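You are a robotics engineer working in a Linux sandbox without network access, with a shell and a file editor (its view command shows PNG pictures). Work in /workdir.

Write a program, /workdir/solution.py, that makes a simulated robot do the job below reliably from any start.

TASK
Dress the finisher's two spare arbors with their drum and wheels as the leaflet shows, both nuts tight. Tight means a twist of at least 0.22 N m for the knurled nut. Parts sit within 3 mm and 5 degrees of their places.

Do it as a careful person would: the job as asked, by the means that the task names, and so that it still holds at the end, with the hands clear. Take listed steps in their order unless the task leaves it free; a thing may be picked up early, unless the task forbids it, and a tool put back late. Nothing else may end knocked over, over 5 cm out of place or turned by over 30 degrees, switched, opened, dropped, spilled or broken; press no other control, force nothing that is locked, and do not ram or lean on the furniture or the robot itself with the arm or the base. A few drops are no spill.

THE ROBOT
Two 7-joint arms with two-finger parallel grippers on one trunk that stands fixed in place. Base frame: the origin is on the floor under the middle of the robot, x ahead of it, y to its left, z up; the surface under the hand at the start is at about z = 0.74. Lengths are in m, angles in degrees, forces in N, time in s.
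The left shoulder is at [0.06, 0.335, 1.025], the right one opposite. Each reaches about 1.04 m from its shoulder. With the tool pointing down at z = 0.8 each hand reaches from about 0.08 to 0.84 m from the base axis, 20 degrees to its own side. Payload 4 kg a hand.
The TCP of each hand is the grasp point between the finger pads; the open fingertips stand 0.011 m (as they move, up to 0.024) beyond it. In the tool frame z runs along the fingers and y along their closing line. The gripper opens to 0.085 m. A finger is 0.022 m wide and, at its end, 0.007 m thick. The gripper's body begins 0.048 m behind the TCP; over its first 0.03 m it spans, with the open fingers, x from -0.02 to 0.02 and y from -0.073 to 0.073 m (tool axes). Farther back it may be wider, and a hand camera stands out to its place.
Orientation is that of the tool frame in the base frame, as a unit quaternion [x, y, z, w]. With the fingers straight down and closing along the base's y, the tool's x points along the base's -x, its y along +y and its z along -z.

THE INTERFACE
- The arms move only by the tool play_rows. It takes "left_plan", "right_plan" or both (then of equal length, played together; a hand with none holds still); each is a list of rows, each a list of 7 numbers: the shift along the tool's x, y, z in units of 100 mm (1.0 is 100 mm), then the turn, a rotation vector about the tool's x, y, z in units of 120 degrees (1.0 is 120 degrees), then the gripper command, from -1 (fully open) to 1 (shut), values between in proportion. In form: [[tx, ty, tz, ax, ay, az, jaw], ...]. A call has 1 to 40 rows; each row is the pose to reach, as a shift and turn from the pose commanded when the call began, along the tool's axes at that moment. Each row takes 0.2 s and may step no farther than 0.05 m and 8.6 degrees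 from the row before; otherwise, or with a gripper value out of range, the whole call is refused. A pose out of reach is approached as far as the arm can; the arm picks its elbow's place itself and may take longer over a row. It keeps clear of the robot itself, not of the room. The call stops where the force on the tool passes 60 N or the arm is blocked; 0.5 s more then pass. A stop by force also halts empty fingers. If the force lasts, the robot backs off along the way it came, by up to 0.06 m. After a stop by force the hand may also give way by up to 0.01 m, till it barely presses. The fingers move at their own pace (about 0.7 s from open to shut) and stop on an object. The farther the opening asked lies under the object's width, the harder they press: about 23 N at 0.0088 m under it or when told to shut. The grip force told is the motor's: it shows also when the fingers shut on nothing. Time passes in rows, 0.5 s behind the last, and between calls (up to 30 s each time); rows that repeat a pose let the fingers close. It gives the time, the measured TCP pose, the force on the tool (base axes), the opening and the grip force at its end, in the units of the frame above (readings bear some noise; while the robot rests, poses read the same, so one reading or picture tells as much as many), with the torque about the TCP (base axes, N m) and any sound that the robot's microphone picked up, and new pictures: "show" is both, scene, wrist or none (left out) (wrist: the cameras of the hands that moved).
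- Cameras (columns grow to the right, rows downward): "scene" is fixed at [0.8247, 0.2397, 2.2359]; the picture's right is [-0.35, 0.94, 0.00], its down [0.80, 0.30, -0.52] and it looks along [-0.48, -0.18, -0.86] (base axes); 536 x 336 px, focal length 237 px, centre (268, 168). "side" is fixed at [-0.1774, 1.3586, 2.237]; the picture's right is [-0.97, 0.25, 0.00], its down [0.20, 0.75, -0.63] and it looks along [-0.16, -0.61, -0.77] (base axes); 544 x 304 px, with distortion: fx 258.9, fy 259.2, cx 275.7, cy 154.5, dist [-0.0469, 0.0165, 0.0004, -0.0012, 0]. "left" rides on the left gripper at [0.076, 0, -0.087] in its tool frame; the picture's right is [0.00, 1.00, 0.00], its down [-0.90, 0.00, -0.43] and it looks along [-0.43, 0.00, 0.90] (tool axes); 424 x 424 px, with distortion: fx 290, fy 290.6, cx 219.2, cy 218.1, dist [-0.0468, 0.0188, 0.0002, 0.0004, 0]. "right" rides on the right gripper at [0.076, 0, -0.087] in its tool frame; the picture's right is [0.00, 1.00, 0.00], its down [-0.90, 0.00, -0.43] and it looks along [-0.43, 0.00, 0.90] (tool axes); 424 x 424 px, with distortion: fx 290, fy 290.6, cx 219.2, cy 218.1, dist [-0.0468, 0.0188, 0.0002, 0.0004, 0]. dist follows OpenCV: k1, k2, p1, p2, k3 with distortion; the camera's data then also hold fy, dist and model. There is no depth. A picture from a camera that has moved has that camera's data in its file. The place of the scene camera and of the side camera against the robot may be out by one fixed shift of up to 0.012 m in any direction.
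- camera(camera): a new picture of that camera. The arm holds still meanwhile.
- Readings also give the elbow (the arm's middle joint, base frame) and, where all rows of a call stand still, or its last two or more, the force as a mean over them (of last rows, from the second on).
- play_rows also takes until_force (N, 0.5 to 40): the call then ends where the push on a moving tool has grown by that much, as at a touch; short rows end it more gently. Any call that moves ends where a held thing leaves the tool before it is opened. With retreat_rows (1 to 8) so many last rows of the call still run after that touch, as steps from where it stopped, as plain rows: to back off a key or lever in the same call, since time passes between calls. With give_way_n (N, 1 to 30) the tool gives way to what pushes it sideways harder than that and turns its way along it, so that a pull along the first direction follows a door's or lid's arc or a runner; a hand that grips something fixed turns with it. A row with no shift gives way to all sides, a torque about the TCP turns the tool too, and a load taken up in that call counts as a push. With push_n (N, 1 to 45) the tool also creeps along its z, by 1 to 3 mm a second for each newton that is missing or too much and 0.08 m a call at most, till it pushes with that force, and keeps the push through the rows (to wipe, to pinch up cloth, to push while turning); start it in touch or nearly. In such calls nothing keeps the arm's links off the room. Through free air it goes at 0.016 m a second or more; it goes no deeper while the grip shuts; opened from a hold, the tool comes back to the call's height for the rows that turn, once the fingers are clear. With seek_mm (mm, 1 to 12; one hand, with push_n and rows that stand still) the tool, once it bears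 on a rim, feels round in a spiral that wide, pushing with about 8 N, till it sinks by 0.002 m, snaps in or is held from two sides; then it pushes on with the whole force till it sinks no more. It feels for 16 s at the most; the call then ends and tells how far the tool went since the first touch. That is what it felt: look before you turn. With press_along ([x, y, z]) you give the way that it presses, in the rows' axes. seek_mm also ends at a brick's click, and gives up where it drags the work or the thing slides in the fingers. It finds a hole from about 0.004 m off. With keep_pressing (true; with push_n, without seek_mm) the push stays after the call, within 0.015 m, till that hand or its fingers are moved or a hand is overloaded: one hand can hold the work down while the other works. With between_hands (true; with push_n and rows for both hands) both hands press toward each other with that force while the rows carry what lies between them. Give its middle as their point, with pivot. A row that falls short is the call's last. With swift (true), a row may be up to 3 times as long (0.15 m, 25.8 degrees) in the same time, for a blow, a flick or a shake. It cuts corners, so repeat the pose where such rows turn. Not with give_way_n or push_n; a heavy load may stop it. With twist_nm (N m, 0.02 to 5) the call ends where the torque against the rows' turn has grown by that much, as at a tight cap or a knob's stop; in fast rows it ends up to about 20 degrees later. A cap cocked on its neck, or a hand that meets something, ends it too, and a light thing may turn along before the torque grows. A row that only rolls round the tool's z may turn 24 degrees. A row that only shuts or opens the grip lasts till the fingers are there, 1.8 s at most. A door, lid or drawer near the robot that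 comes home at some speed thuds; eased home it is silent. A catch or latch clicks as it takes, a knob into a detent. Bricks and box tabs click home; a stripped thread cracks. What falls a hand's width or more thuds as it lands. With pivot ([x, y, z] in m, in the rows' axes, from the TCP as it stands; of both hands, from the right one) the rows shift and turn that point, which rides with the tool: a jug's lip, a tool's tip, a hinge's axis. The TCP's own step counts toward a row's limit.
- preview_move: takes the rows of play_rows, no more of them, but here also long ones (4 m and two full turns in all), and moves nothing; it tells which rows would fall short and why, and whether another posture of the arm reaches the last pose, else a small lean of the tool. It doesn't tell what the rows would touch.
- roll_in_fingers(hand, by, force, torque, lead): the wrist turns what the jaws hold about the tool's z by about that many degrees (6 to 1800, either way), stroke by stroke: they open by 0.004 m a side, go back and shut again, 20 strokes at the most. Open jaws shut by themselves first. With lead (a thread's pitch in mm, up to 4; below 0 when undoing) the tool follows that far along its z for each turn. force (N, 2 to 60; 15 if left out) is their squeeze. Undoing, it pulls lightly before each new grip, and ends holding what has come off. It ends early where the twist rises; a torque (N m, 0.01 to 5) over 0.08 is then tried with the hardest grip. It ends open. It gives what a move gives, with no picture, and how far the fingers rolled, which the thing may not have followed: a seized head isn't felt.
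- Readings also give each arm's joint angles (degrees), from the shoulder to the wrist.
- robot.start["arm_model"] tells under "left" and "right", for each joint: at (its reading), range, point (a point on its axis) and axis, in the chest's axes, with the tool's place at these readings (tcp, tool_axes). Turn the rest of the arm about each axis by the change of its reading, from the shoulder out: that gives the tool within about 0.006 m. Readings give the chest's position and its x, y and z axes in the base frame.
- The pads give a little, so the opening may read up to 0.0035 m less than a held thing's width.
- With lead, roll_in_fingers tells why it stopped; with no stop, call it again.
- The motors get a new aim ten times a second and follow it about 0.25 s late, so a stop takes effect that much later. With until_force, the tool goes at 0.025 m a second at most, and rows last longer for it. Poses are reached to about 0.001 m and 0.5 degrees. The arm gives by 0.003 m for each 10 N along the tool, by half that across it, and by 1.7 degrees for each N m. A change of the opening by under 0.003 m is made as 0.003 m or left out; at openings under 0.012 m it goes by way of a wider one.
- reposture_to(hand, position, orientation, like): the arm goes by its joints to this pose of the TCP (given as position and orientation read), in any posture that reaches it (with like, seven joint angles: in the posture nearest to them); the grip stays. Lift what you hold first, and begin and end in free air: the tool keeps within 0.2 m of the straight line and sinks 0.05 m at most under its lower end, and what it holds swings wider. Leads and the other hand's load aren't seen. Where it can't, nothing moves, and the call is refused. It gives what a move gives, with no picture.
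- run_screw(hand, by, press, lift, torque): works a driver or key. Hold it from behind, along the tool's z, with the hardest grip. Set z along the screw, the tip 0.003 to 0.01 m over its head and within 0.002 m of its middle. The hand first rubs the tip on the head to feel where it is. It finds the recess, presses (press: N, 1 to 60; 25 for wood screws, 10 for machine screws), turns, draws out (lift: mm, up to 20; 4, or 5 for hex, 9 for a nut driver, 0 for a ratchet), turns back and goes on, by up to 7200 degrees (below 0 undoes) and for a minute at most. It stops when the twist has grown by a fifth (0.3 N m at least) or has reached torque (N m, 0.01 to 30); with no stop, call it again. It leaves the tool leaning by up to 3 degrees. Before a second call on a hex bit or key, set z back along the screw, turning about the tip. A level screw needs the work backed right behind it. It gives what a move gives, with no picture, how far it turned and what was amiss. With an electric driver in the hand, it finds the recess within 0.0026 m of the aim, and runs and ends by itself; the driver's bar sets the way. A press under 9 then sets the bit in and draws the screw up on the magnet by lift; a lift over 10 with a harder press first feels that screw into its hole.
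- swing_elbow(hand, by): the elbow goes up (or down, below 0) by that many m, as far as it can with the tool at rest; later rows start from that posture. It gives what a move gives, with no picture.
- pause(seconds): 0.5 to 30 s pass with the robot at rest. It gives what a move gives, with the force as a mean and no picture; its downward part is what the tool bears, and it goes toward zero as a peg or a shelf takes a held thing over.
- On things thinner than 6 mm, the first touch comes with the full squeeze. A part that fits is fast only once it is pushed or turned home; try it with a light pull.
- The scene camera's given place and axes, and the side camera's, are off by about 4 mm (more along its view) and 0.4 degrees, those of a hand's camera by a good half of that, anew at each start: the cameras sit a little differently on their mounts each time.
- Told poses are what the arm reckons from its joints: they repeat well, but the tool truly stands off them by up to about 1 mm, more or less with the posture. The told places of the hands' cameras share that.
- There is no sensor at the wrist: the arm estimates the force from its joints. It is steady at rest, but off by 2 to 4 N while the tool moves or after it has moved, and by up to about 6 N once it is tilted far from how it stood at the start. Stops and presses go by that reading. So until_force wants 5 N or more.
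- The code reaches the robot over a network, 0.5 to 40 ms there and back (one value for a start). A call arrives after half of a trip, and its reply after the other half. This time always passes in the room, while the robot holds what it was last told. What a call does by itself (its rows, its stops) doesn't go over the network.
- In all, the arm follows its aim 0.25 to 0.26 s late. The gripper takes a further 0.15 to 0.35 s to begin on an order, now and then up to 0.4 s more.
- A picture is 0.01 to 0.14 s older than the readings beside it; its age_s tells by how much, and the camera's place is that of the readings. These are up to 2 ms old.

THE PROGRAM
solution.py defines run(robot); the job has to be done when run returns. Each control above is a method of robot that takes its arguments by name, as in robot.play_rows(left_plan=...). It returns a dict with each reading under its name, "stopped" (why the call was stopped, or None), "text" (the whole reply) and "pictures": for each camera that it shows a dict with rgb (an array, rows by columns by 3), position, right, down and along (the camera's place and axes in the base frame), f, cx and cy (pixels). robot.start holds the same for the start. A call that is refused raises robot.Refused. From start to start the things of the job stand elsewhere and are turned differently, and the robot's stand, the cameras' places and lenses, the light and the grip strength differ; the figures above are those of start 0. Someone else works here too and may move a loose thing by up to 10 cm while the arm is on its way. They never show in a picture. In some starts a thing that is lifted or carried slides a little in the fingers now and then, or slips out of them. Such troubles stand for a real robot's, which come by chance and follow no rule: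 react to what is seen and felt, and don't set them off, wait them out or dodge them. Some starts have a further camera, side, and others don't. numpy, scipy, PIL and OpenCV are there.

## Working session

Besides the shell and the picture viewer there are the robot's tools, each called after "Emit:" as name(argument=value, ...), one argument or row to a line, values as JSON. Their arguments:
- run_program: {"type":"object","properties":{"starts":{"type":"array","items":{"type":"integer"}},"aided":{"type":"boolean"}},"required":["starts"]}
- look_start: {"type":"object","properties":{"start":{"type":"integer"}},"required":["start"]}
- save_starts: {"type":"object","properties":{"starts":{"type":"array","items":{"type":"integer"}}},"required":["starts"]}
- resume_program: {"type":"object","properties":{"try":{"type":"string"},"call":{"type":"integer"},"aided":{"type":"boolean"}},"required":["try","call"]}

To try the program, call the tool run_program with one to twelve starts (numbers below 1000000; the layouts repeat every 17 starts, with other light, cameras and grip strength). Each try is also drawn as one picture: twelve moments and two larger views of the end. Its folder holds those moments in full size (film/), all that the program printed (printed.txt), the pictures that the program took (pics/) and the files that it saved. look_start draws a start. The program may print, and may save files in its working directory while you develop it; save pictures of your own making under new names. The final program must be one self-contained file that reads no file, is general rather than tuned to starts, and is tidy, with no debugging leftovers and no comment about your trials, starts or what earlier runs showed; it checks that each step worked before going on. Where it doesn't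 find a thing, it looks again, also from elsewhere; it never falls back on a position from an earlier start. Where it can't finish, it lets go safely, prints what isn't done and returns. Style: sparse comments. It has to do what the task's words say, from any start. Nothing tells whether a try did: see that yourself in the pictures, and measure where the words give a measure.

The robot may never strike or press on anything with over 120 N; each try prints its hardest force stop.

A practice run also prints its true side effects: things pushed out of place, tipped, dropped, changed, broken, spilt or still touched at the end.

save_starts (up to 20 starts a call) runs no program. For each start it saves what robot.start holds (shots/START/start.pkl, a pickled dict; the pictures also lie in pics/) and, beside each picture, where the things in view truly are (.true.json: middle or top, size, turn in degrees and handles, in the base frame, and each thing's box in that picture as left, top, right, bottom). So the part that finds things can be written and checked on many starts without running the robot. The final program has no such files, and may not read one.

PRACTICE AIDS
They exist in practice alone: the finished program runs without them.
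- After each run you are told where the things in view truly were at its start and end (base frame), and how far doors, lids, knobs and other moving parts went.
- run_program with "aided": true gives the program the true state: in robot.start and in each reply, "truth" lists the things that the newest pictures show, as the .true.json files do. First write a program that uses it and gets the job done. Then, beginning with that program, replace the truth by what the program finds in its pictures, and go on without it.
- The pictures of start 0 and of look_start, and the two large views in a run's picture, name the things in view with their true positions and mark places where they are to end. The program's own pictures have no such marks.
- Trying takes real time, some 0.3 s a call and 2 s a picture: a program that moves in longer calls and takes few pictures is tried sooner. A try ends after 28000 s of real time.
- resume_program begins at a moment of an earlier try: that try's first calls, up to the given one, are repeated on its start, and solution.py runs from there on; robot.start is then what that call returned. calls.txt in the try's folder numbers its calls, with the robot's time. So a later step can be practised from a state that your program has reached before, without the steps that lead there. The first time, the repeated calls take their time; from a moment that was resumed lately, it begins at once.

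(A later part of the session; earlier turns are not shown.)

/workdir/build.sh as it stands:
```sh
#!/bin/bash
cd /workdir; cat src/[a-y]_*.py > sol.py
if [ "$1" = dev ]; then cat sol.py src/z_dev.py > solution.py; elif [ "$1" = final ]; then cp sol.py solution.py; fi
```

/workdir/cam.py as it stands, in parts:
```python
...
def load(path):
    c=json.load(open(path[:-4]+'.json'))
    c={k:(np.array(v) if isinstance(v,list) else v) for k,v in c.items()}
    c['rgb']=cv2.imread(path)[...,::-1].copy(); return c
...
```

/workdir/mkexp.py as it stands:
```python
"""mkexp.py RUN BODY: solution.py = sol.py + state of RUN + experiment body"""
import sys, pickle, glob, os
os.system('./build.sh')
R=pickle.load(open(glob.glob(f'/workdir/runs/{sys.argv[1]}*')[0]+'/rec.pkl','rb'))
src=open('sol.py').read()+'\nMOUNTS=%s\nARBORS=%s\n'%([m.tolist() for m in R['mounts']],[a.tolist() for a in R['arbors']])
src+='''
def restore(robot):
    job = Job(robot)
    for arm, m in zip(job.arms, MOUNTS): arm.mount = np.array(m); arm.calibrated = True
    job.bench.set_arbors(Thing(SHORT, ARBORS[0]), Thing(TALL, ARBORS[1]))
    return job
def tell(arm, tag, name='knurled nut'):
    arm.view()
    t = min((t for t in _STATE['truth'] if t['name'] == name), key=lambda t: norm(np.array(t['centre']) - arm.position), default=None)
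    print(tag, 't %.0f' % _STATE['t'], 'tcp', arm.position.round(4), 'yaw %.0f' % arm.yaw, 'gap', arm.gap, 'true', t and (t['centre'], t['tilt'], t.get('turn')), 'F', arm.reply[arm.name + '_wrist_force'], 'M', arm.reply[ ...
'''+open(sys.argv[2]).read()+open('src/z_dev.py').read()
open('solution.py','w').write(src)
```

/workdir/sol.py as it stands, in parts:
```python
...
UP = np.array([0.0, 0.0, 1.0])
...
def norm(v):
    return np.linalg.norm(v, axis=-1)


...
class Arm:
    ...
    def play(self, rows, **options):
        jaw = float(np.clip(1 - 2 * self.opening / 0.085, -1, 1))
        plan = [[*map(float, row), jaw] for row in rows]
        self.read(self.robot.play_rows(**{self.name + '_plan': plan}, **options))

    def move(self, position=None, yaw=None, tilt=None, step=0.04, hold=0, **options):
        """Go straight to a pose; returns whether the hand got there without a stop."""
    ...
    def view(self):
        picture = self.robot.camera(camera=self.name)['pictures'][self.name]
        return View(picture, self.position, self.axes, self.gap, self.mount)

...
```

```bash
cd /workdir; echo == 41; grep -v -E " (load|down|pregrasp|on) " runs/029_start41/log.txt | cut -c1-190 | sed -n '/FAULT rubber/,$p' | head -50; echo == 40;  grep -v -E " (load|down|pregrasp|on) " runs/029_start40/log.txt | cut -c1-190 | sed -n '/FAULT rubber/,$p' | head -30
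```

```text
== 41
  419 #242 FAULT rubber drum [0.4 0.2] 0.08 -52
  420 #243 LOST rubber drum [0.4200 0.2153 0.8197]
  427 #250 coarse [0.4381 0.2153 0.7650] 90 0
  447 #256 hunt rubber drum [0.3888 0.2039 0.7650] 90 0.59 err 0.2 -0.7 1.0 tilt 90
  447 #256 fetch rubber drum [0.4376 0.2148 0.7650] 90 left 190 25 0.0358
  462 #260 track 0.66 [1.0 1.0 0.0]
  479 #271 ! play the held thing left the tool; the commanded pose is now the  {'heard': 'thud'}
  480 #272 LOST rubber drum [0.4166 -0.0734 0.8418]
  496 #283 coarse [0.2651 -0.2214 0.7650] 90 0
  513 #288 hunt rubber drum [0.2071 -0.2426 0.7650] 90 0.42 err -1.3 -0.5 0.0 tilt 90
  513 #288 fetch rubber drum [0.2264 -0.1964 0.7650] 90 right -114 25 1
  524 #291 track 0.72 [1.8 1.4 0.0]
  546 #304 ! play None {'right hand out of reach, approached as f': 'row 2 (row 2: the arm would meet the other arm; short by 0.026 m and 0.0 degrees)'}
  547 #305 ! play None {'right hand out of reach, approached as f': 'row 1 (row 1: the arm would meet the other arm; short by 0.033 m and 0.0 degrees)'}
  548 #307 ! play None {'right hand out of reach, approached as f': 'row 1 (row 1: the arm would meet the other arm; short by 0.034 m and 0.0 degrees)'}
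  548 #308 ! play None {'right hand out of reach, approached as f': 'row 1 (row 1: the arm would meet the other arm; short by 0.034 m and 0.0 degrees)'}
  549 #309 ! play None {'right hand out of reach, approached as f': 'row 1 (row 1: the arm would meet the other arm; short by 0.005 m and 0.0 degrees)'}
  551 #310 ! play None {'heard': 'thud'}
  555 #315 coarse [0.1778 0.2395 0.7650] 90 0.42
  576 #321 hunt rubber drum None err 175.2 -9.9 14.2 tilt 51
== 40
  246 #153 FAULT rubber drum [0.4 0.1] 0.08 -52
  247 #154 LOST rubber drum [0.4189 0.1091 0.8196]
  254 #161 coarse [0.3698 0.0495 0.7650] 90 0.51
  273 #167 hunt rubber drum [0.3695 0.0498 0.7650] 90 0.46 err -0.4 0.3 0.0 tilt 90
  273 #167 fetch rubber drum [0.4138 0.0267 0.7650] 90 left 158 25 0.0132
  288 #171 track 0.8 [0.0 -0.6 0.0]
  314 #189 ! play None {'left hand out of reach, approached as fa': 'row 2 (row 2: the arm would meet the other arm; short by 0.015 m and 0.0 degrees)'}
  315 #190 ! play None {'left hand out of reach, approached as fa': 'row 1 (row 1: the arm would meet the other arm; short by 0.02 m and 0.0 degrees)'}
  319 #194 hunt rubber drum [0.3807 -0.1174 0.7400] 0 0.9
  319 #194 fetch rubber drum [0.3807 -0.1174 0.7400] 0 right -146 0 0.0559
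  324 #195 ! play None {'left hand out of reach, approached as fa': 'row 1 (row 1: the arm would meet the other arm; short by 0.019 m and 0.0 degrees)'}
  329 #198 track 0.75 [0.1 0.3 0.0]
  343 #208 ! play None {'right hand out of reach, approached as f': 'row 4 (row 4: the arm would meet the other arm; short by 0.021 m and 4.0 degrees)'}
  343 #209 ! play None {'right hand out of reach, approached as f': 'row 1 (row 1: the arm would meet the other arm; short by 0.023 m and 4.0 degrees)'}
  344 #211 ! play None {'right hand out of reach, approached as f': 'row 1 (row 1: the arm would meet the other arm; short by 0.037 m and 7.0 degrees)'}
  345 #212 ! play None {'right hand out of reach, approached as f': 'row 1 (row 1: the arm would meet the other arm; short by 0.038 m and 7.0 degrees)'}
  346 #213 ! play None {'right hand out of reach, approached as f': 'row 1 (row 1: the arm would meet the other arm; short by 0.005 m and 0.0 degrees)'}
  346 #214 ! play the arm was blocked (arm near the other arm); the commanded  
  346 #214 seek 0.0757 [0.4552 -0.0841 0.8587]
  348 #216 ! play None {'right hand out of reach, approached as f': 'row 1 (row 1: the arm would meet the other arm; short by 0.011 m and 2.0 degrees)'}
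  349 #217 ! play the arm was blocked (arm near the other arm); the commanded  {'right hand out of reach, approached as f': 'row 1 (row 1: the arm would meet the other arm; short by 0.019 m 
  350 #219 ! play None {'right hand out of reach, approached as f': 'row 1 (row 1: the arm would meet the other arm; short by 0.033 m and 6.0 degrees)'}
  350 #220 ! play None {'right hand out of reach, approached as f': 'row 1 (row 1: the arm would meet the other arm; short by 0.033 m and 6.0 degrees)'}
  351 #221 ! play None {'right hand out of reach, approached as f': 'row 1 (row 1: the arm would meet the other arm; short by 0.005 m and 0.0 degrees)'}
  352 #222 ! play the arm was blocked (arm near the other arm); the commanded  
  352 #222 seek 0.0926 [0.4684 -0.0777 0.8758]
  354 #224 ! play None {'right hand out of reach, approached as f': 'row 1 (row 1: the arm would meet the other arm; short by 0.025 m and 5.0 degrees)'}
  354 #225 ! play None {'right hand out of reach, approached as f': 'row 1 (row 1: the arm would meet the other arm; short by 0.02 m and 4.0 degrees)'}
  355 #227 ! play None {'right hand out of reach, approached as f': 'row 1 (row 1: the arm would meet the other arm; short by 0.034 m and 6.0 degrees)'}
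  356 #228 ! play None {'right hand out of reach, approached as f': 'row 1 (row 1: the arm would meet the other arm; short by 0.034 m and 6.0 degrees)'}
```

```bash
cd /workdir && grep -v -E " (load|down|pregrasp|on) " runs/029_start41/log.txt | cut -c1-150 | sed -n '1,/FAULT rubber/p' | head -30; grep -h "put down" runs/029_start41/log.txt runs/029_start40/log.txt | cut -c1-100; echo == 38; grep -v -E " (load|down|pregrasp|stroke|track) " runs/029_start38/log.txt | sed -n '/FAULT rubber/,$p' | cut -c1-140 | grep -v " on flange"
```

```text
   64 #37 fetch flange [0.6546 -0.1818 0.7560] 0 right -116 0 0.0113
   78 #42 track 0.81 [0.5 1.4 0.0]
   94 #53 FAULT flange [0.6 -0.0] 0.2 0
   95 #54 LOST flange [0.5941 -0.0335 0.9397]
  101 #60 coarse [0.6185 -0.0323 0.7492] 18 0.79
  117 #65 hunt flange [0.6185 -0.0322 0.7481] 17 0.76 err -0.3 -0.1 -1.1 tilt 18
  117 #65 fetch flange [0.6185 -0.0322 0.7481] 17 right -182 12 0.0095
  129 #68 track 0.94 [0.1 0.1 0.0]
  151 #84 fetch flange [0.6707 -0.0924 0.7560] 0 right -108 0 0.014
  155 #87 track 0.79 [0.5 0.5 0.0]
  185 #106 fetch flange [0.6886 -0.0045 0.7560] 0 left 102 -12 0.0122
  213 #120 track 0.89 [-0.7 1.7 0.0]
  236 #136 fetch flange [0.4150 -0.0350 0.7400] 0 right -140 0 0.0359
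  245 #140 track 0.89 [1.3 1.2 0.0]
  256 #148 ! play the held thing left the tool; the commanded pose is now the  {'heard': 'thud'}
  257 #149 ! play None {'heard': 'thud'}
  257 #149 LOST flange [0.5226 -0.1359 0.9601]
  262 #154 hunt flange None err -33.6 -102.0 -35.9 tilt 0
  262 #154 fetch flange [0.7049 0.0844 0.7560] 0 left 159 0 0.0107
  273 #158 track 0.92 [-1.8 1.0 0.0]
  294 #172 fetch flange [0.4150 -0.0350 0.7400] 0 right -140 0 0.0359
  303 #176 track 0.88 [-0.3 -1.2 0.0]
  315 #184 ! play the held thing left the tool; the commanded pose is now the  {'heard': 'thud'}
  316 #185 LOST flange [0.5376 -0.1505 0.9590]
  331 #195 coarse [0.5328 -0.1042 0.7560] 0 0.98
  349 #200 hunt flange [0.5325 -0.1043 0.7560] 0 0.96 err 0.5 -0.3 -0.0 tilt 0
  349 #200 fetch flange [0.5325 -0.1043 0.7560] 0 right -284 0 0.0037
  358 #203 track 0.9 [-0.5 -0.7 0.0]
  391 #224 fetch rubber drum [0.4740 -0.1533 0.7400] 0 right -156 0 0.0163
  398 #229 track 0.79 [-1.6 -1.5 0.0]
  140 #76 put down [0.4150 -0.0350 0.7400] 20 -5 1.04
  224 #128 put down [0.3500 -0.1450 0.7400] 0 -12 1.04
  283 #165 put down [0.4150 -0.0350 0.7400] 0 0 1.04
  472 #267 put down [0.4250 -0.0650 0.7400] 90 -55 1.034
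  536 #299 put down [0.3550 0.2050 0.7400] -70 -55 1.039
  172 #104 put down [0.3500 0.0050 0.7400] 50 -12 1.04
  299 #179 put down [0.3850 -0.1150 0.7400] 90 -55 1.039
  358 #231 put down [0.3850 -0.1150 0.7400] 0 1 1.04
== 38
  310 #178 FAULT rubber drum [0.4 -0.1] 0.08 -52
  311 #179 LOST rubber drum [0.3946 -0.1445 0.8197]
  324 #186 coarse [0.3768 -0.1292 0.7650] 90 0.56
  344 #192 hunt rubber drum [0.3868 -0.1633 0.7650] 90 0.49 err -0.9 -0.5 0.0 tilt 90
  344 #192 fetch rubber drum [0.3868 -0.1633 0.7650] 90 right -120 25 0.0443
  390 #217 hunt rubber drum [0.4476 0.1555 0.7400] 0 0.84 err 0.6 -0.5 0.0 tilt 0
  390 #217 fetch rubber drum [0.4476 0.1555 0.7400] 0 right -128 0 0.063
  426 #235 ! play it sank and bears again, or is held from two sides; the comm 
  426 #235 seek 0.0027 [0.5567 0.0163 0.7857]
  436 #241 on rubber drum 0.75 [0.0706 0.2956 -0.6014] 0.3 err 0.3 -0.5 -0.6 tilt 0
  436 #241 fetch sanding sleeve [0.5819 0.2055 0.7400] 0 left 166 0 0.0469
  470 #260 FAULT sanding sleeve [0.4 -0.2] 0.08 -52
  470 #261 LOST sanding sleeve [0.3748 -0.1642 0.8196]
  483 #268 coarse [0.3910 -0.1306 0.7679] 90 0
  503 #274 hunt sanding sleeve [0.3695 -0.1772 0.7679] 90 0.53 err -0.2 0.4 -0.1 tilt 90
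  503 #274 fetch sanding sleeve [0.3695 -0.1772 0.7679] 90 left 63 25 0.0451
  516 #276 ! play None {'left hand out of reach, approached as fa': 'row 6 (row 6: the arm would meet the other arm; short by 0.003 m and 7.
  524 #278 ! play None {'left hand out of reach, approached as fa': 'row 13 (row 13: the arm would meet the other arm; short by 0.011 m and 
  524 #278 fetch sanding sleeve [0.3695 -0.1772 0.7679] 90 right -111 25 0.0513
  562 #304 hunt sanding sleeve [0.4445 0.1604 0.7400] 0 0.82 err 0.5 -0.6 -0.2 tilt 0
  562 #304 fetch sanding sleeve [0.4445 0.1604 0.7400] 0 right -128 0 0.0793
  599 #326 on sanding sleeve 0.79 [-0.3455 0.4496 -0.5312] 1.2 err 0.3 -0.8 -0.7 tilt 0
  599 #326 fetch brush wheel [0.5033 -0.2428 0.7400] 0 right -168 0 0.045
  638 #350 on brush wheel 0.83 [0.0691 -0.1559 -1.2571] 0.2 err 0.3 -0.2 -1.3 tilt 0
  638 #350 fetch brass spacer [0.6543 0.2775 0.7400] 0 left 124 0 0.0144
  671 #368 FAULT brass spacer [0.4 -0.1] 0.09 -58
  672 #369 LOST brass spacer [0.4196 -0.1299 0.8296]
  689 #380 hunt brass spacer [0.4058 -0.1612 0.7400] 0 0.96 err 0.8 -0.2 0.0 tilt 0
  689 #380 fetch brass spacer [0.4058 -0.1612 0.7400] 0 right -153 0 0.0416
  727 #404 on brass spacer 0.76 [-0.3 -0.6 -1.7] 0.2 err -0.1 -0.6 -1.7 tilt 0
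  727 #404 fetch felt wheel [0.6779 -0.3491 0.7400] 0 right -181 0 0.1255
  753 #421 FAULT felt wheel [0.4 -0.1] 0.12 -30
  754 #422 LOST felt wheel [0.3854 -0.0656 0.8591]
  760 #428 hunt felt wheel [0.4152 -0.0603 0.7400] 0 0.99 err 1.2 -0.3 0.0 tilt 0
  760 #428 fetch felt wheel [0.4152 -0.0603 0.7400] 0 right -142 0 0.0381
  798 #451 on felt wheel 0.88 [0.4312 0.2541 -1.2457] 0.2 err 0.7 0.2 -1.2 tilt 0
  798 #451 fetch flange [0.7306 -0.1636 0.7560] 0 right -166 0 0.0107
  833 #476 fetch flange [0.3500 0.0800 0.7400] 0 right -125 0 0.0433
  867 #500 fetch knurled nut [0.4597 0.0433 0.7400] 0 right -147 0 0.0161
  891 #516 ! play None {'heard': 'thud'}
  893 #517 FAULT knurled nut [0.4 0.0] 0.12 -58
  894 #518 LOST knurled nut [0.4199 0.0396 0.8602]
  901 #524 hunt knurled nut [0.4129 0.0631 0.7400] 0 0.8
  901 #524 fetch knurled nut [0.4129 0.0631 0.7400] 0 right -132 0 0.0453
  936 #546 on knurled nut 0.66 [-0.1 -0.2 -0.2] 1.3 err 0.1 0.0 -0.4 tilt 180
 1008 #552 roll 900 -0.03 0.0508
 1012 #555 ! play None {'right hand out of reach, approached as f': 'row 5 (row 5: joint 7 at its end (1 is at the shoulder); short by 0.0 m
 1013 #557 ! play None {'right hand out of reach, approached as f': 'row 1 (row 1: joint 7 at its end (1 is at the shoulder); short by 0.0 m
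 1013 #558 on knurled nut 0.76 [-1.4 0.5 0.7] 0.5 err -1.1 -0.4 0.6 tilt 180
 1013 #558 turn over
 1014 #559 ! play None {'right hand out of reach, approached as f': 'row 1 (row 1: joint 6, 7 at its end (1 is at the shoulder); short by 0.
 1016 #560 ! play None {'right hand out of reach, approached as f': 'row 2 (row 2: joint 6, 7 at its end (1 is at the shoulder); short by 0.
 1016 #560 fetch knurled nut [0.5539 0.0167 0.8427] 1 right -145 0 0.0058
 1016 #561 ! play None {'right hand out of reach, approached as f': 'row 1 (row 1: joint 6, 7 at its end (1 is at the shoulder); short by 0.
 1019 #564 ! play None {'right hand out of reach, approached as f': 'row 1 (row 1: joint 6, 7 at its end (1 is at the shoulder); short by 0.
 1061 #589 on knurled nut 0.68 [-0.0908 -0.2188 -0.6485] 1.2 err 0.1 -0.1 -0.8 tilt 180
 1134 #595 roll 900 0.13 0.048
 1138 #598 ! play None {'right hand out of reach, approached as f': 'row 5 (row 5: joint 7 at its end (1 is at the shoulder); short by 0.002
 1139 #600 ! play None {'right hand out of reach, approached as f': 'row 1 (row 1: joint 7 at its end (1 is at the shoulder); short by 0.0 m
 1139 #601 on knurled nut 0.73 [-1.0010 -0.7318 0.9609] 1 err -0.6 -0.5 0.8 tilt 180
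 1139 #601 turn over
 1140 #602 ! play None {'right hand out of reach, approached as f': 'row 1 (row 1: joint 6, 7 at its end (1 is at the shoulder); short by 0.
 1141 #603 ! play None {'right hand out of reach, approached as f': 'row 2 (row 2: joint 6, 7 at its end (1 is at the shoulder); short by 0.
 1141 #603 fetch knurled nut [0.5543 0.0154 0.8430] 1 right -145 0 0.0059
 1144 #606 ! play None {'right hand out of reach, approached as f': 'row 1 (row 1: joint 6, 7 at its end (1 is at the shoulder); short by 0.
 1187 #630 on knurled nut 0.68 [0.4319 0.0633 -0.3619] 1.3 err -0.3 0.1 -0.5 tilt 180
 1259 #636 roll 900 0.11 0.05
 1263 #639 ! play None {'right hand out of reach, approached as f': 'row 5 (row 5: joint 7 at its end (1 is at the shoulder); short by 0.001
 1264 #641 ! play None {'right hand out of reach, approached as f': 'row 1 (row 1: joint 7 at its end (1 is at the shoulder); short by 0.0 m
 1264 #642 on knurled nut 0.75 [-1.3 -0.3 0.4] 0.5 err 0.0 -0.1 0.3 tilt 180
 1264 #642 turn over
 1265 #643 ! play None {'right hand out of reach, approached as f': 'row 2 (row 2: joint 6, 7 at its end (1 is at the shoulder); short by 0.
 1268 #646 ! play None {'right hand out of reach, approached as f': 'row 1 (row 1: joint 6, 7 at its end (1 is at the shoulder); short by 0.
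 1317 #672 coarse [0.4127 0.0773 0.7568] 90 0.65
 1336 #678 hunt knurled nut [0.4124 0.0771 0.7568] 90 0.65 err 0.5 -0.4 0.8 tilt 90
 1336 #678 fetch knurled nut [0.4124 0.0771 0.7568] 90 left 134 25 0.0119
 1377 #700 fetch knurled nut [0.4200 -0.0650 0.7400] 0 right -143 0 0.023
 1416 #726 on knurled nut 0.63 [-0.3 -0.0 9.9] 1.3 err -0.1 0.0 -0.3 tilt 0
 1574 #774 ! roll the twist at the wrist rose to the torque asked for 
 1574 #774 roll 310 -0.09 0.0508
 1585 #780 ! play the torque grew by the amount asked; the commanded pose is n 
 1585 #780 last 0.0316 29.9 0.37
 1596 #786 on knurled nut 0.69 [0.0274 -0.0294 -0.6436] 1.2 err 0.2 0.1 -0.8 tilt 0
 1596 #786 fetch knurled nut [0.7402 0.2406 0.7400] 0 left 172 0 0.0296
 1630 #806 fetch knurled nut [0.4200 -0.0300 0.7400] 0 right -140 0 0.0198
 1674 #826 seek 0.0034 [0.5553 -0.1162 0.8839]
 1684 #832 on knurled nut 0.63 [-0.0 0.0 10.5] 0.3 err 0.3 0.0 -0.7 tilt 0
 1841 #880 ! roll the twist at the wrist rose to the torque asked for 
 1841 #880 roll 294 0.04 0.0508
 1850 #886 ! play the torque grew by the amount asked; the commanded pose is n 
 1850 #886 last 0.0316 30.2 0.07
 1859 #892 on knurled nut 0.69 [-0.0 0.0 0.2] 1.5 err 0.2 0.1 -0.9 tilt 0
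```

```bash
cd /workdir && cat > tr2.py <<'EOF'
import pickle,sys,glob
from sol import *
R=pickle.load(open(glob.glob(f'runs/{sys.argv[1]}*')[0]+'/rec.pkl','rb')); h=sys.argv[2]
rng=[tuple(map(int,a.split('-'))) for a in sys.argv[3:]]
for n,name,o in R['trace']:
    if any(a<=n<=b for a,b in rng):
        ax=Rotation.from_quat(o[h+'_orientation']).as_matrix(); p=np.array(o[h+'_position'])
        print(n,name[:5],'%.3f %.3f %.4f'%tuple(p),'y%.0f t%.0f'%(np.degrees(np.arctan2(-ax[0,1],ax[1,1])),np.degrees(np.arctan2(-ax[2,0],-ax[2,2]))),'J',*['%.0f'%j for j in o[h+'_joint angles']],'E %.2f %.2f %.2f'%tuple(o[h+'_elbow']),'g',o[h+'_finger_gap'],o[h+'_finger_force'],'F',*o[h+'_wrist_force'])
EOF
python tr2.py 029_start41 right 143-149 179-185 203-210; python tr2.py 029_start41 left 263-272; grep -E "^ *[0-9]+ #(14[0-9]|17[6-9]|18[0-5]|26[0-9]|27[0-2]) " runs/029_start41/log.txt | cut -c1-120; grep -E "^(14[6-9]|18[2-5]) " runs/029_start41/calls.txt
```

```text
143 play_ 0.417 -0.034 0.7606 y-140 t0 J 35 44 -8 102 10 34 -8 E 0.30 -0.17 1.33 g 0.0747 0.0 F 1.4 0.9 4.1
145 play_ 0.417 -0.034 0.7608 y-140 t0 J 35 44 -8 102 10 34 -8 E 0.30 -0.17 1.33 g 0.058 43.4 F 0.8 1.6 5.2
146 play_ 0.417 -0.034 0.7608 y-140 t0 J 35 44 -8 102 10 34 -8 E 0.30 -0.17 1.33 g 0.058 43.8 F 0.6 1.2 5.7
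147 play_ 0.417 -0.034 0.9600 y-140 t0 J 31 26 -12 90 5 65 -4 E 0.22 -0.24 1.40 g 0.058 43.4 F -0.3 0.0 0.3
148 play_ 0.522 -0.136 0.9599 y-170 t0 J 21 30 -2 82 1 68 -14 E 0.26 -0.26 1.39 g 0.0455 0.2 F -0.2 -0.2 2.1
149 play_ 0.523 -0.136 0.9601 y-170 t0 J 21 30 -2 82 1 68 -14 E 0.26 -0.26 1.39 g 0.0455 0.0 F -0.8 -1.0 1.8
179 play_ 0.414 -0.037 0.7604 y-140 t-0 J 37 43 -4 104 5 33 -4 E 0.29 -0.16 1.33 g 0.0743 0.1 F 0.7 1.4 3.4
181 play_ 0.414 -0.037 0.7606 y-140 t-0 J 37 43 -4 104 5 33 -4 E 0.29 -0.16 1.33 g 0.0559 43.8 F 0.0 0.7 4.0
182 play_ 0.414 -0.037 0.7606 y-140 t-0 J 37 43 -4 104 5 33 -4 E 0.29 -0.16 1.33 g 0.0559 44.2 F 0.4 0.9 3.8
183 play_ 0.414 -0.037 0.9608 y-140 t-0 J 36 25 -5 91 2 64 -1 E 0.20 -0.23 1.41 g 0.0559 44.1 F 0.5 0.0 0.8
184 play_ 0.537 -0.150 0.9591 y-175 t-0 J 24 31 5 81 -3 68 -13 E 0.26 -0.25 1.39 g 0.0453 0.0 F -0.2 -0.2 3.3
185 play_ 0.538 -0.150 0.9590 y-175 t-0 J 24 31 5 81 -3 68 -13 E 0.26 -0.25 1.39 g 0.0453 0.0 F -1.2 0.4 3.8
204 play_ 0.533 -0.105 0.8492 y76 t-0 J 37 41 19 87 -14 55 -118 E 0.28 -0.17 1.34 g 0.0743 0.0 F 0.8 -1.3 2.4
205 play_ 0.532 -0.105 0.8481 y76 t0 J 36 41 18 87 -15 55 -117 E 0.29 -0.17 1.34 g 0.0743 0.1 F -0.6 -0.4 2.6
206 play_ 0.532 -0.105 0.7735 y76 t0 J 35 47 16 90 -18 44 -115 E 0.32 -0.16 1.31 g 0.0743 0.1 F -1.6 -1.8 4.9
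208 play_ 0.533 -0.105 0.7757 y76 t-0 J 36 47 17 90 -17 45 -115 E 0.32 -0.15 1.31 g 0.0559 43.9 F 0.5 -0.6 6.5
209 play_ 0.533 -0.104 0.7757 y76 t-0 J 36 47 17 90 -17 45 -115 E 0.32 -0.15 1.31 g 0.0559 44.1 F -0.6 -0.8 6.9
210 play_ 0.532 -0.105 0.7892 y76 t-0 J 35 46 16 90 -16 47 -117 E 0.31 -0.16 1.32 g 0.0559 44.1 F -0.8 -0.7 -1.7
264 play_ 0.423 0.212 0.7790 y-169 t25 J 22 48 17 96 -22 64 -3 E 0.35 0.22 1.30 g 0.0453 18.0 F 1.9 -1.5 3.1
265 play_ 0.423 0.212 0.7790 y-169 t25 J 22 48 17 96 -22 64 -3 E 0.35 0.22 1.30 g 0.0453 18.0 F 1.8 -1.4 3.2
266 play_ 0.448 0.217 0.8332 y-169 t25 J 21 45 18 89 -20 74 -5 E 0.34 0.23 1.32 g 0.0453 17.8 F 1.6 0.8 -2.6
267 play_ 0.448 0.218 0.9604 y-169 t25 J 22 35 20 81 -17 91 -9 E 0.29 0.25 1.37 g 0.0453 18.5 F 2.4 1.5 -1.9
268 play_ 0.447 0.217 0.9596 y-169 t0 J 33 18 23 102 -9 61 -18 E 0.18 0.26 1.42 g 0.0453 18.8 F 1.1 0.3 -0.5
269 play_ 0.416 -0.073 0.9579 y-138 t-0 J 62 36 25 74 -15 73 -79 E 0.18 0.11 1.36 g 0.0453 18.4 F 1.4 0.7 -0.2
270 play_ 0.417 -0.073 0.9608 y-138 t-55 J 94 56 44 70 19 79 -109 E 0.04 -0.02 1.26 g 0.0453 18.3 F 1.3 -0.5 -1.2
271 play_ 0.417 -0.073 0.8418 y-137 t-55 J 93 66 41 73 15 70 -116 E 0.05 -0.06 1.19 g 0.0405 0.0 F 1.7 0.3 0.0
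272 play_ 0.417 -0.073 0.8418 y-137 t-55 J 93 66 41 73 15 70 -116 E 0.05 -0.06 1.19 g 0.0405 0.1 F 1.7 0.3 0.7
  245 #140 track 0.89 [1.3 1.2 0.0]
  250 #144 pregrasp 0.78 [-0.6 -0.7 0.0]
  256 #148 ! play the held thing left the tool; the commanded pose is now the  {'heard': 'thud'}
  257 #149 ! play None {'heard': 'thud'}
  257 #149 LOST flange [0.5226 -0.1359 0.9601]
  303 #176 track 0.88 [-0.3 -1.2 0.0]
  309 #180 pregrasp 0.77 [-0.6 -0.3 0.0]
  315 #184 ! play the held thing left the tool; the commanded pose is now the  {'heard': 'thud'}
  316 #185 LOST flange [0.5376 -0.1505 0.9590]
  462 #260 track 0.66 [1.0 1.0 0.0]
  466 #263 pregrasp 0.52 [-1.8 0.1 0.0]
  472 #267 put down [0.4250 -0.0650 0.7400] 90 -55 1.034
  479 #271 ! play the held thing left the tool; the commanded pose is now the  {'heard': 'thud'}
  480 #272 LOST rubber drum [0.4166 -0.0734 0.8418]
146 253.0 s play_rows
147 254.9 s play_rows
148 256.2 s play_rows
149 257.2 s play_rows
182 311.1 s play_rows
183 313.1 s play_rows
184 314.6 s play_rows
185 315.5 s play_rows
```

```bash
cd /workdir && grep -H thud runs/01[5-9]*/log.txt runs/02[89]*/log.txt | cut -c6-140 | sed 's/; the commanded pose is now the//; s/log.txt//'; ls runs/029_start41; tail -5 runs/029_start41/printed.txt | cut -c1-200
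```

```text
016_start37/:  170 #100 ! play the held thing left the tool  {'heard': 'thud'}
016_start37/:  363 #214 ! play the held thing left the tool  {'heard': 'thud'}
018_start35/:  555 #349 ! play the held thing left the tool  {'heard': 'thud'}
019_start41/:  938 #463 ! play None {'heard': 'thud'}
019_start46/:  765 #438 ! play the held thing left the tool  {'heard': 'thud'}
019_start47/:  191 #115 ! play the held thing left the tool  {'heard': 'thud'}
019_start47/:  216 #131 ! play the held thing left the tool  {'heard': 'thud'}
019_start47/:  307 #194 ! play the held thing left the tool  {'heard': 'thud'}
019_start49/:  221 #132 ! play the held thing left the tool  {'heard': 'thud'}
028_start38/:  114 #60 ! play None {'heard': 'thud'}
029_start38/:  111 #60 ! play None {'heard': 'thud'}
029_start38/:  891 #516 ! play None {'heard': 'thud'}
029_start40/:   90 #52 ! play None {'heard': 'thud'}
029_start40/:  365 #240 ! play None {'heard': 'thud'}
029_start41/:  256 #148 ! play the held thing left the tool  {'heard': 'thud'}
029_start41/:  257 #149 ! play None {'heard': 'thud'}
029_start41/:  315 #184 ! play the held thing left the tool  {'heard': 'thud'}
029_start41/:  479 #271 ! play the held thing left the tool  {'heard': 'thud'}
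029_start41/:  551 #310 ! play None {'heard': 'thud'}
calls.txt
film
film.png
log.txt
pics
printed.txt
rec.pkl
solution.py
Not done: flange on the sanding arbor
Not done: flange on the polishing arbor
Not done: knurled nut on the sanding arbor
Not done: knurled nut on the polishing arbor
t 670 calls 352 cpu 116
```

View /workdir/runs/029_start41/film.png

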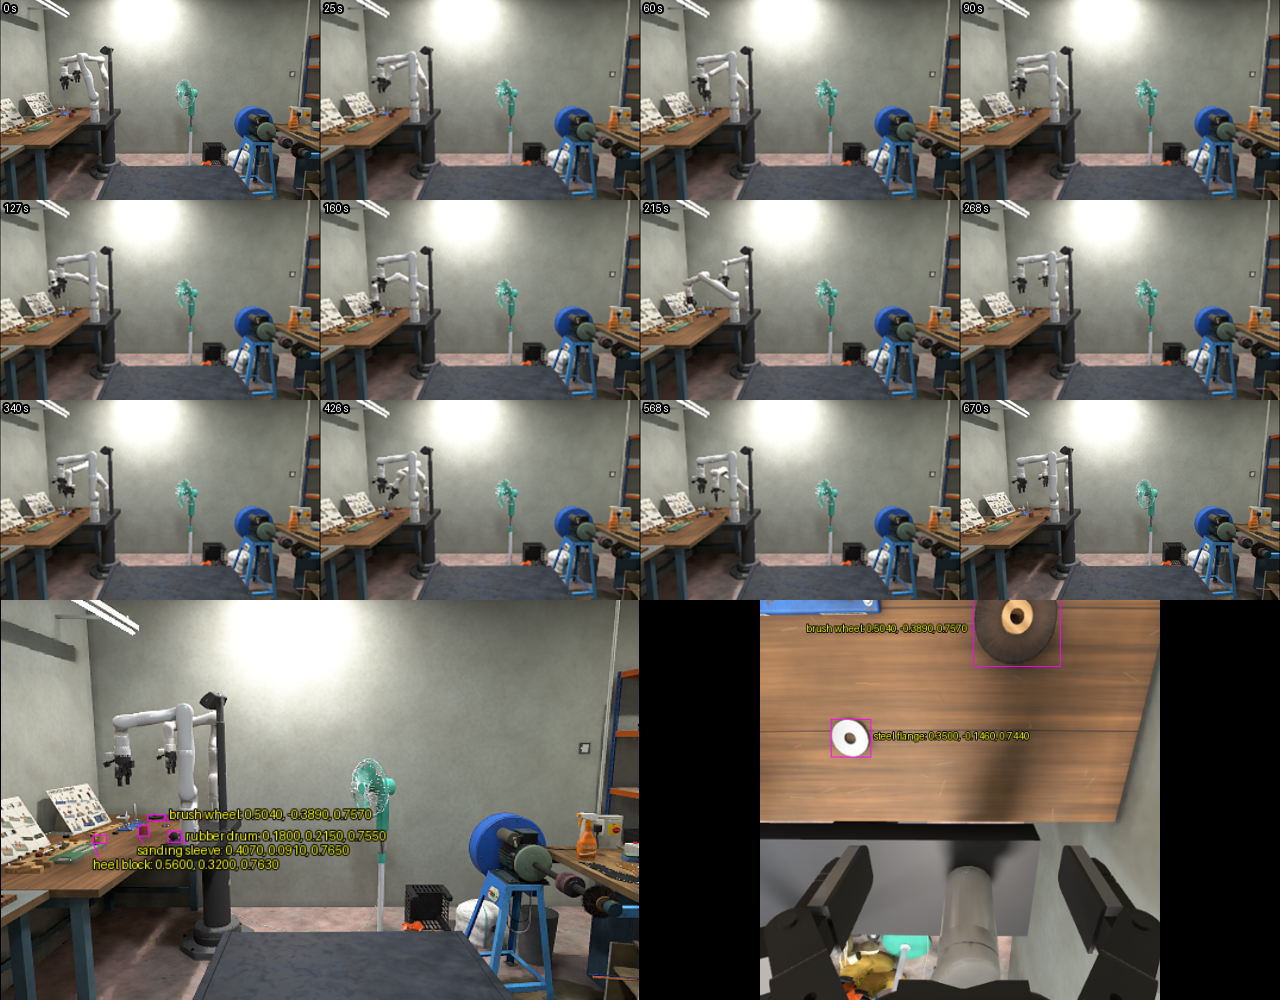

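```bash
cd /workdir; cat > exp4.py <<'EOF'
def run(robot):
    job = restore(robot)
    arm = job.worker
    arm.opening = 0.0456
    def say(tag):
        arm.view()
        t = min((t for t in _STATE['truth'] if t['name'] == 'steel flange'), key=lambda t: norm(np.array(t['centre']) - arm.position))
        print(tag, '%.1f' % _STATE['t'], ((np.array(t['centre']) - arm.position) * 1000).round(1), t['tilt'], t['yaw'], arm.gap, arm.squeeze, arm.stopped[:40])
    say('start')
    arm.move(arm.position + 0.03 * UP)
    say('up')
    for k in range(14):
        arm.play([[0] * 6] * 2)
        say(k)
EOF
python mkexp.py 029_start41 exp4.py
```

```text
(no output)
```

Emit:
resume_program(
  try="029_start41",
  call=146,
  aided=true,
)

```text
start 41: the program ran to its end; ended at 268 s after 31 calls; force stops 0; side effects: arbor flange3 is still touched; picture: runs/030_start41/film.png
truly, at the start (base frame, m): steel flange middle [0.703, 0.085, 0.76], turned -100.0 degrees; rubber drum middle [0.474, -0.153, 0.765], turned 2.0 degrees; sanding sleeve middle [0.407, 0.091, 0.765], turned 160.0 degrees; steel flange middle [0.687, -0.004, 0.76], turned -100.0 degrees; steel flange middle [0.671, -0.092, 0.76], turned -100.0 degrees; brush wheel middle [0.504, -0.389, 0.757], turned -131.0 degrees; brass spacer middle [0.673, 0.159, 0.747], turned -79.0 degrees; felt wheel middle [0.731, -0.379, 0.756], turned 10.0 degrees; steel flange middle [0.655, -0.181, 0.76], turned -100.0 degrees; knurled nut middle [0.812, 0.188, 0.747], turned -67.0 degrees; knurled nut middle [0.572, 0.094, 0.747], turned 116.0 degrees; heel block middle [0.56, 0.32, 0.763], turned -90.0 degrees; brass keeper middle [0.7, 0.31, 0.759], turned -90.0 degrees
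truly, at the end (base frame, m): steel flange middle [0.703, 0.085, 0.76], turned -100.0 degrees; rubber drum middle [0.474, -0.153, 0.765], turned 2.0 degrees; sanding sleeve middle [0.407, 0.091, 0.765], turned 160.0 degrees; steel flange middle [0.35, -0.146, 0.744], turned -77.0 degrees; steel flange middle [0.555, -0.034, 0.78], turned -170.0 degrees; brush wheel middle [0.504, -0.389, 0.757], turned -131.0 degrees; brass spacer middle [0.673, 0.159, 0.747], turned -79.0 degrees; felt wheel middle [0.731, -0.379, 0.756], turned 10.0 degrees; steel flange middle [0.417, -0.035, 0.774], turned -78.0 degrees; knurled nut middle [0.812, 0.188, 0.747], turned -67.0 degrees; knurled nut middle [0.572, 0.094, 0.747], turned 116.0 degrees; flange board middle [0.679, -0.048, 0.748], turned -100.0 degrees; heel block middle [0.56, 0.32, 0.763], turned -90.0 degrees; brass keeper middle [0.7, 0.31, 0.759], turned -90.0 degrees
start 0.0 [ -0.2  -0.7 -16.7] 0 -78.0 0.058 44.1 
up 253.8 [ -0.5  -0.4 -17.3] 1 -78.0 0.058 43.5 
0 254.8 [ -0.3  -0.8 -17.2] 1 -78.0 0.058 44.2 
1 255.8 [ -0.3  -0.8 -17.1] 1 -78.0 0.058 43.7 
2 256.7 [ -0.3  -0.8 -17.2] 1 -78.0 0.058 43.8 
3 257.7 [ -0.4  -0.8 -17.2] 1 -78.0 0.058 43.8 
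4 258.7 [ -0.4  -0.8 -17.2] 1 -78.0 0.058 44.1 
5 259.7 [ -0.3  -0.8 -17.2] 1 -78.0 0.058 43.8 
6 260.7 [ -0.3  -0.8 -17.2] 1 -78.0 0.058 43.8 
7 261.7 [ -0.4  -0.8 -17.2] 1 -78.0 0.058 43.4 
8 262.7 [ -0.4  -0.8 -17.2] 1 -78.0 0.058 43.9 
9 263.7 [ -0.4  -0.8 -17.2] 1 -78.0 0.058 43.9 
10 264.6 [ -0.3  -0.8 -17.2] 1 -78.0 0.058 43.2 
11 265.6 [ -0.3  -0.8 -17.1] 1 -78.0 0.058 44.0 
12 266.6 [ -0.4  -0.8 -17.2] 1 -78.0 0.058 44.2 
13 267.6 [ -0.4  -0.8 -17.2] 1 -78.0 0.058 43.2 
t 268 calls 31 cpu 1
```

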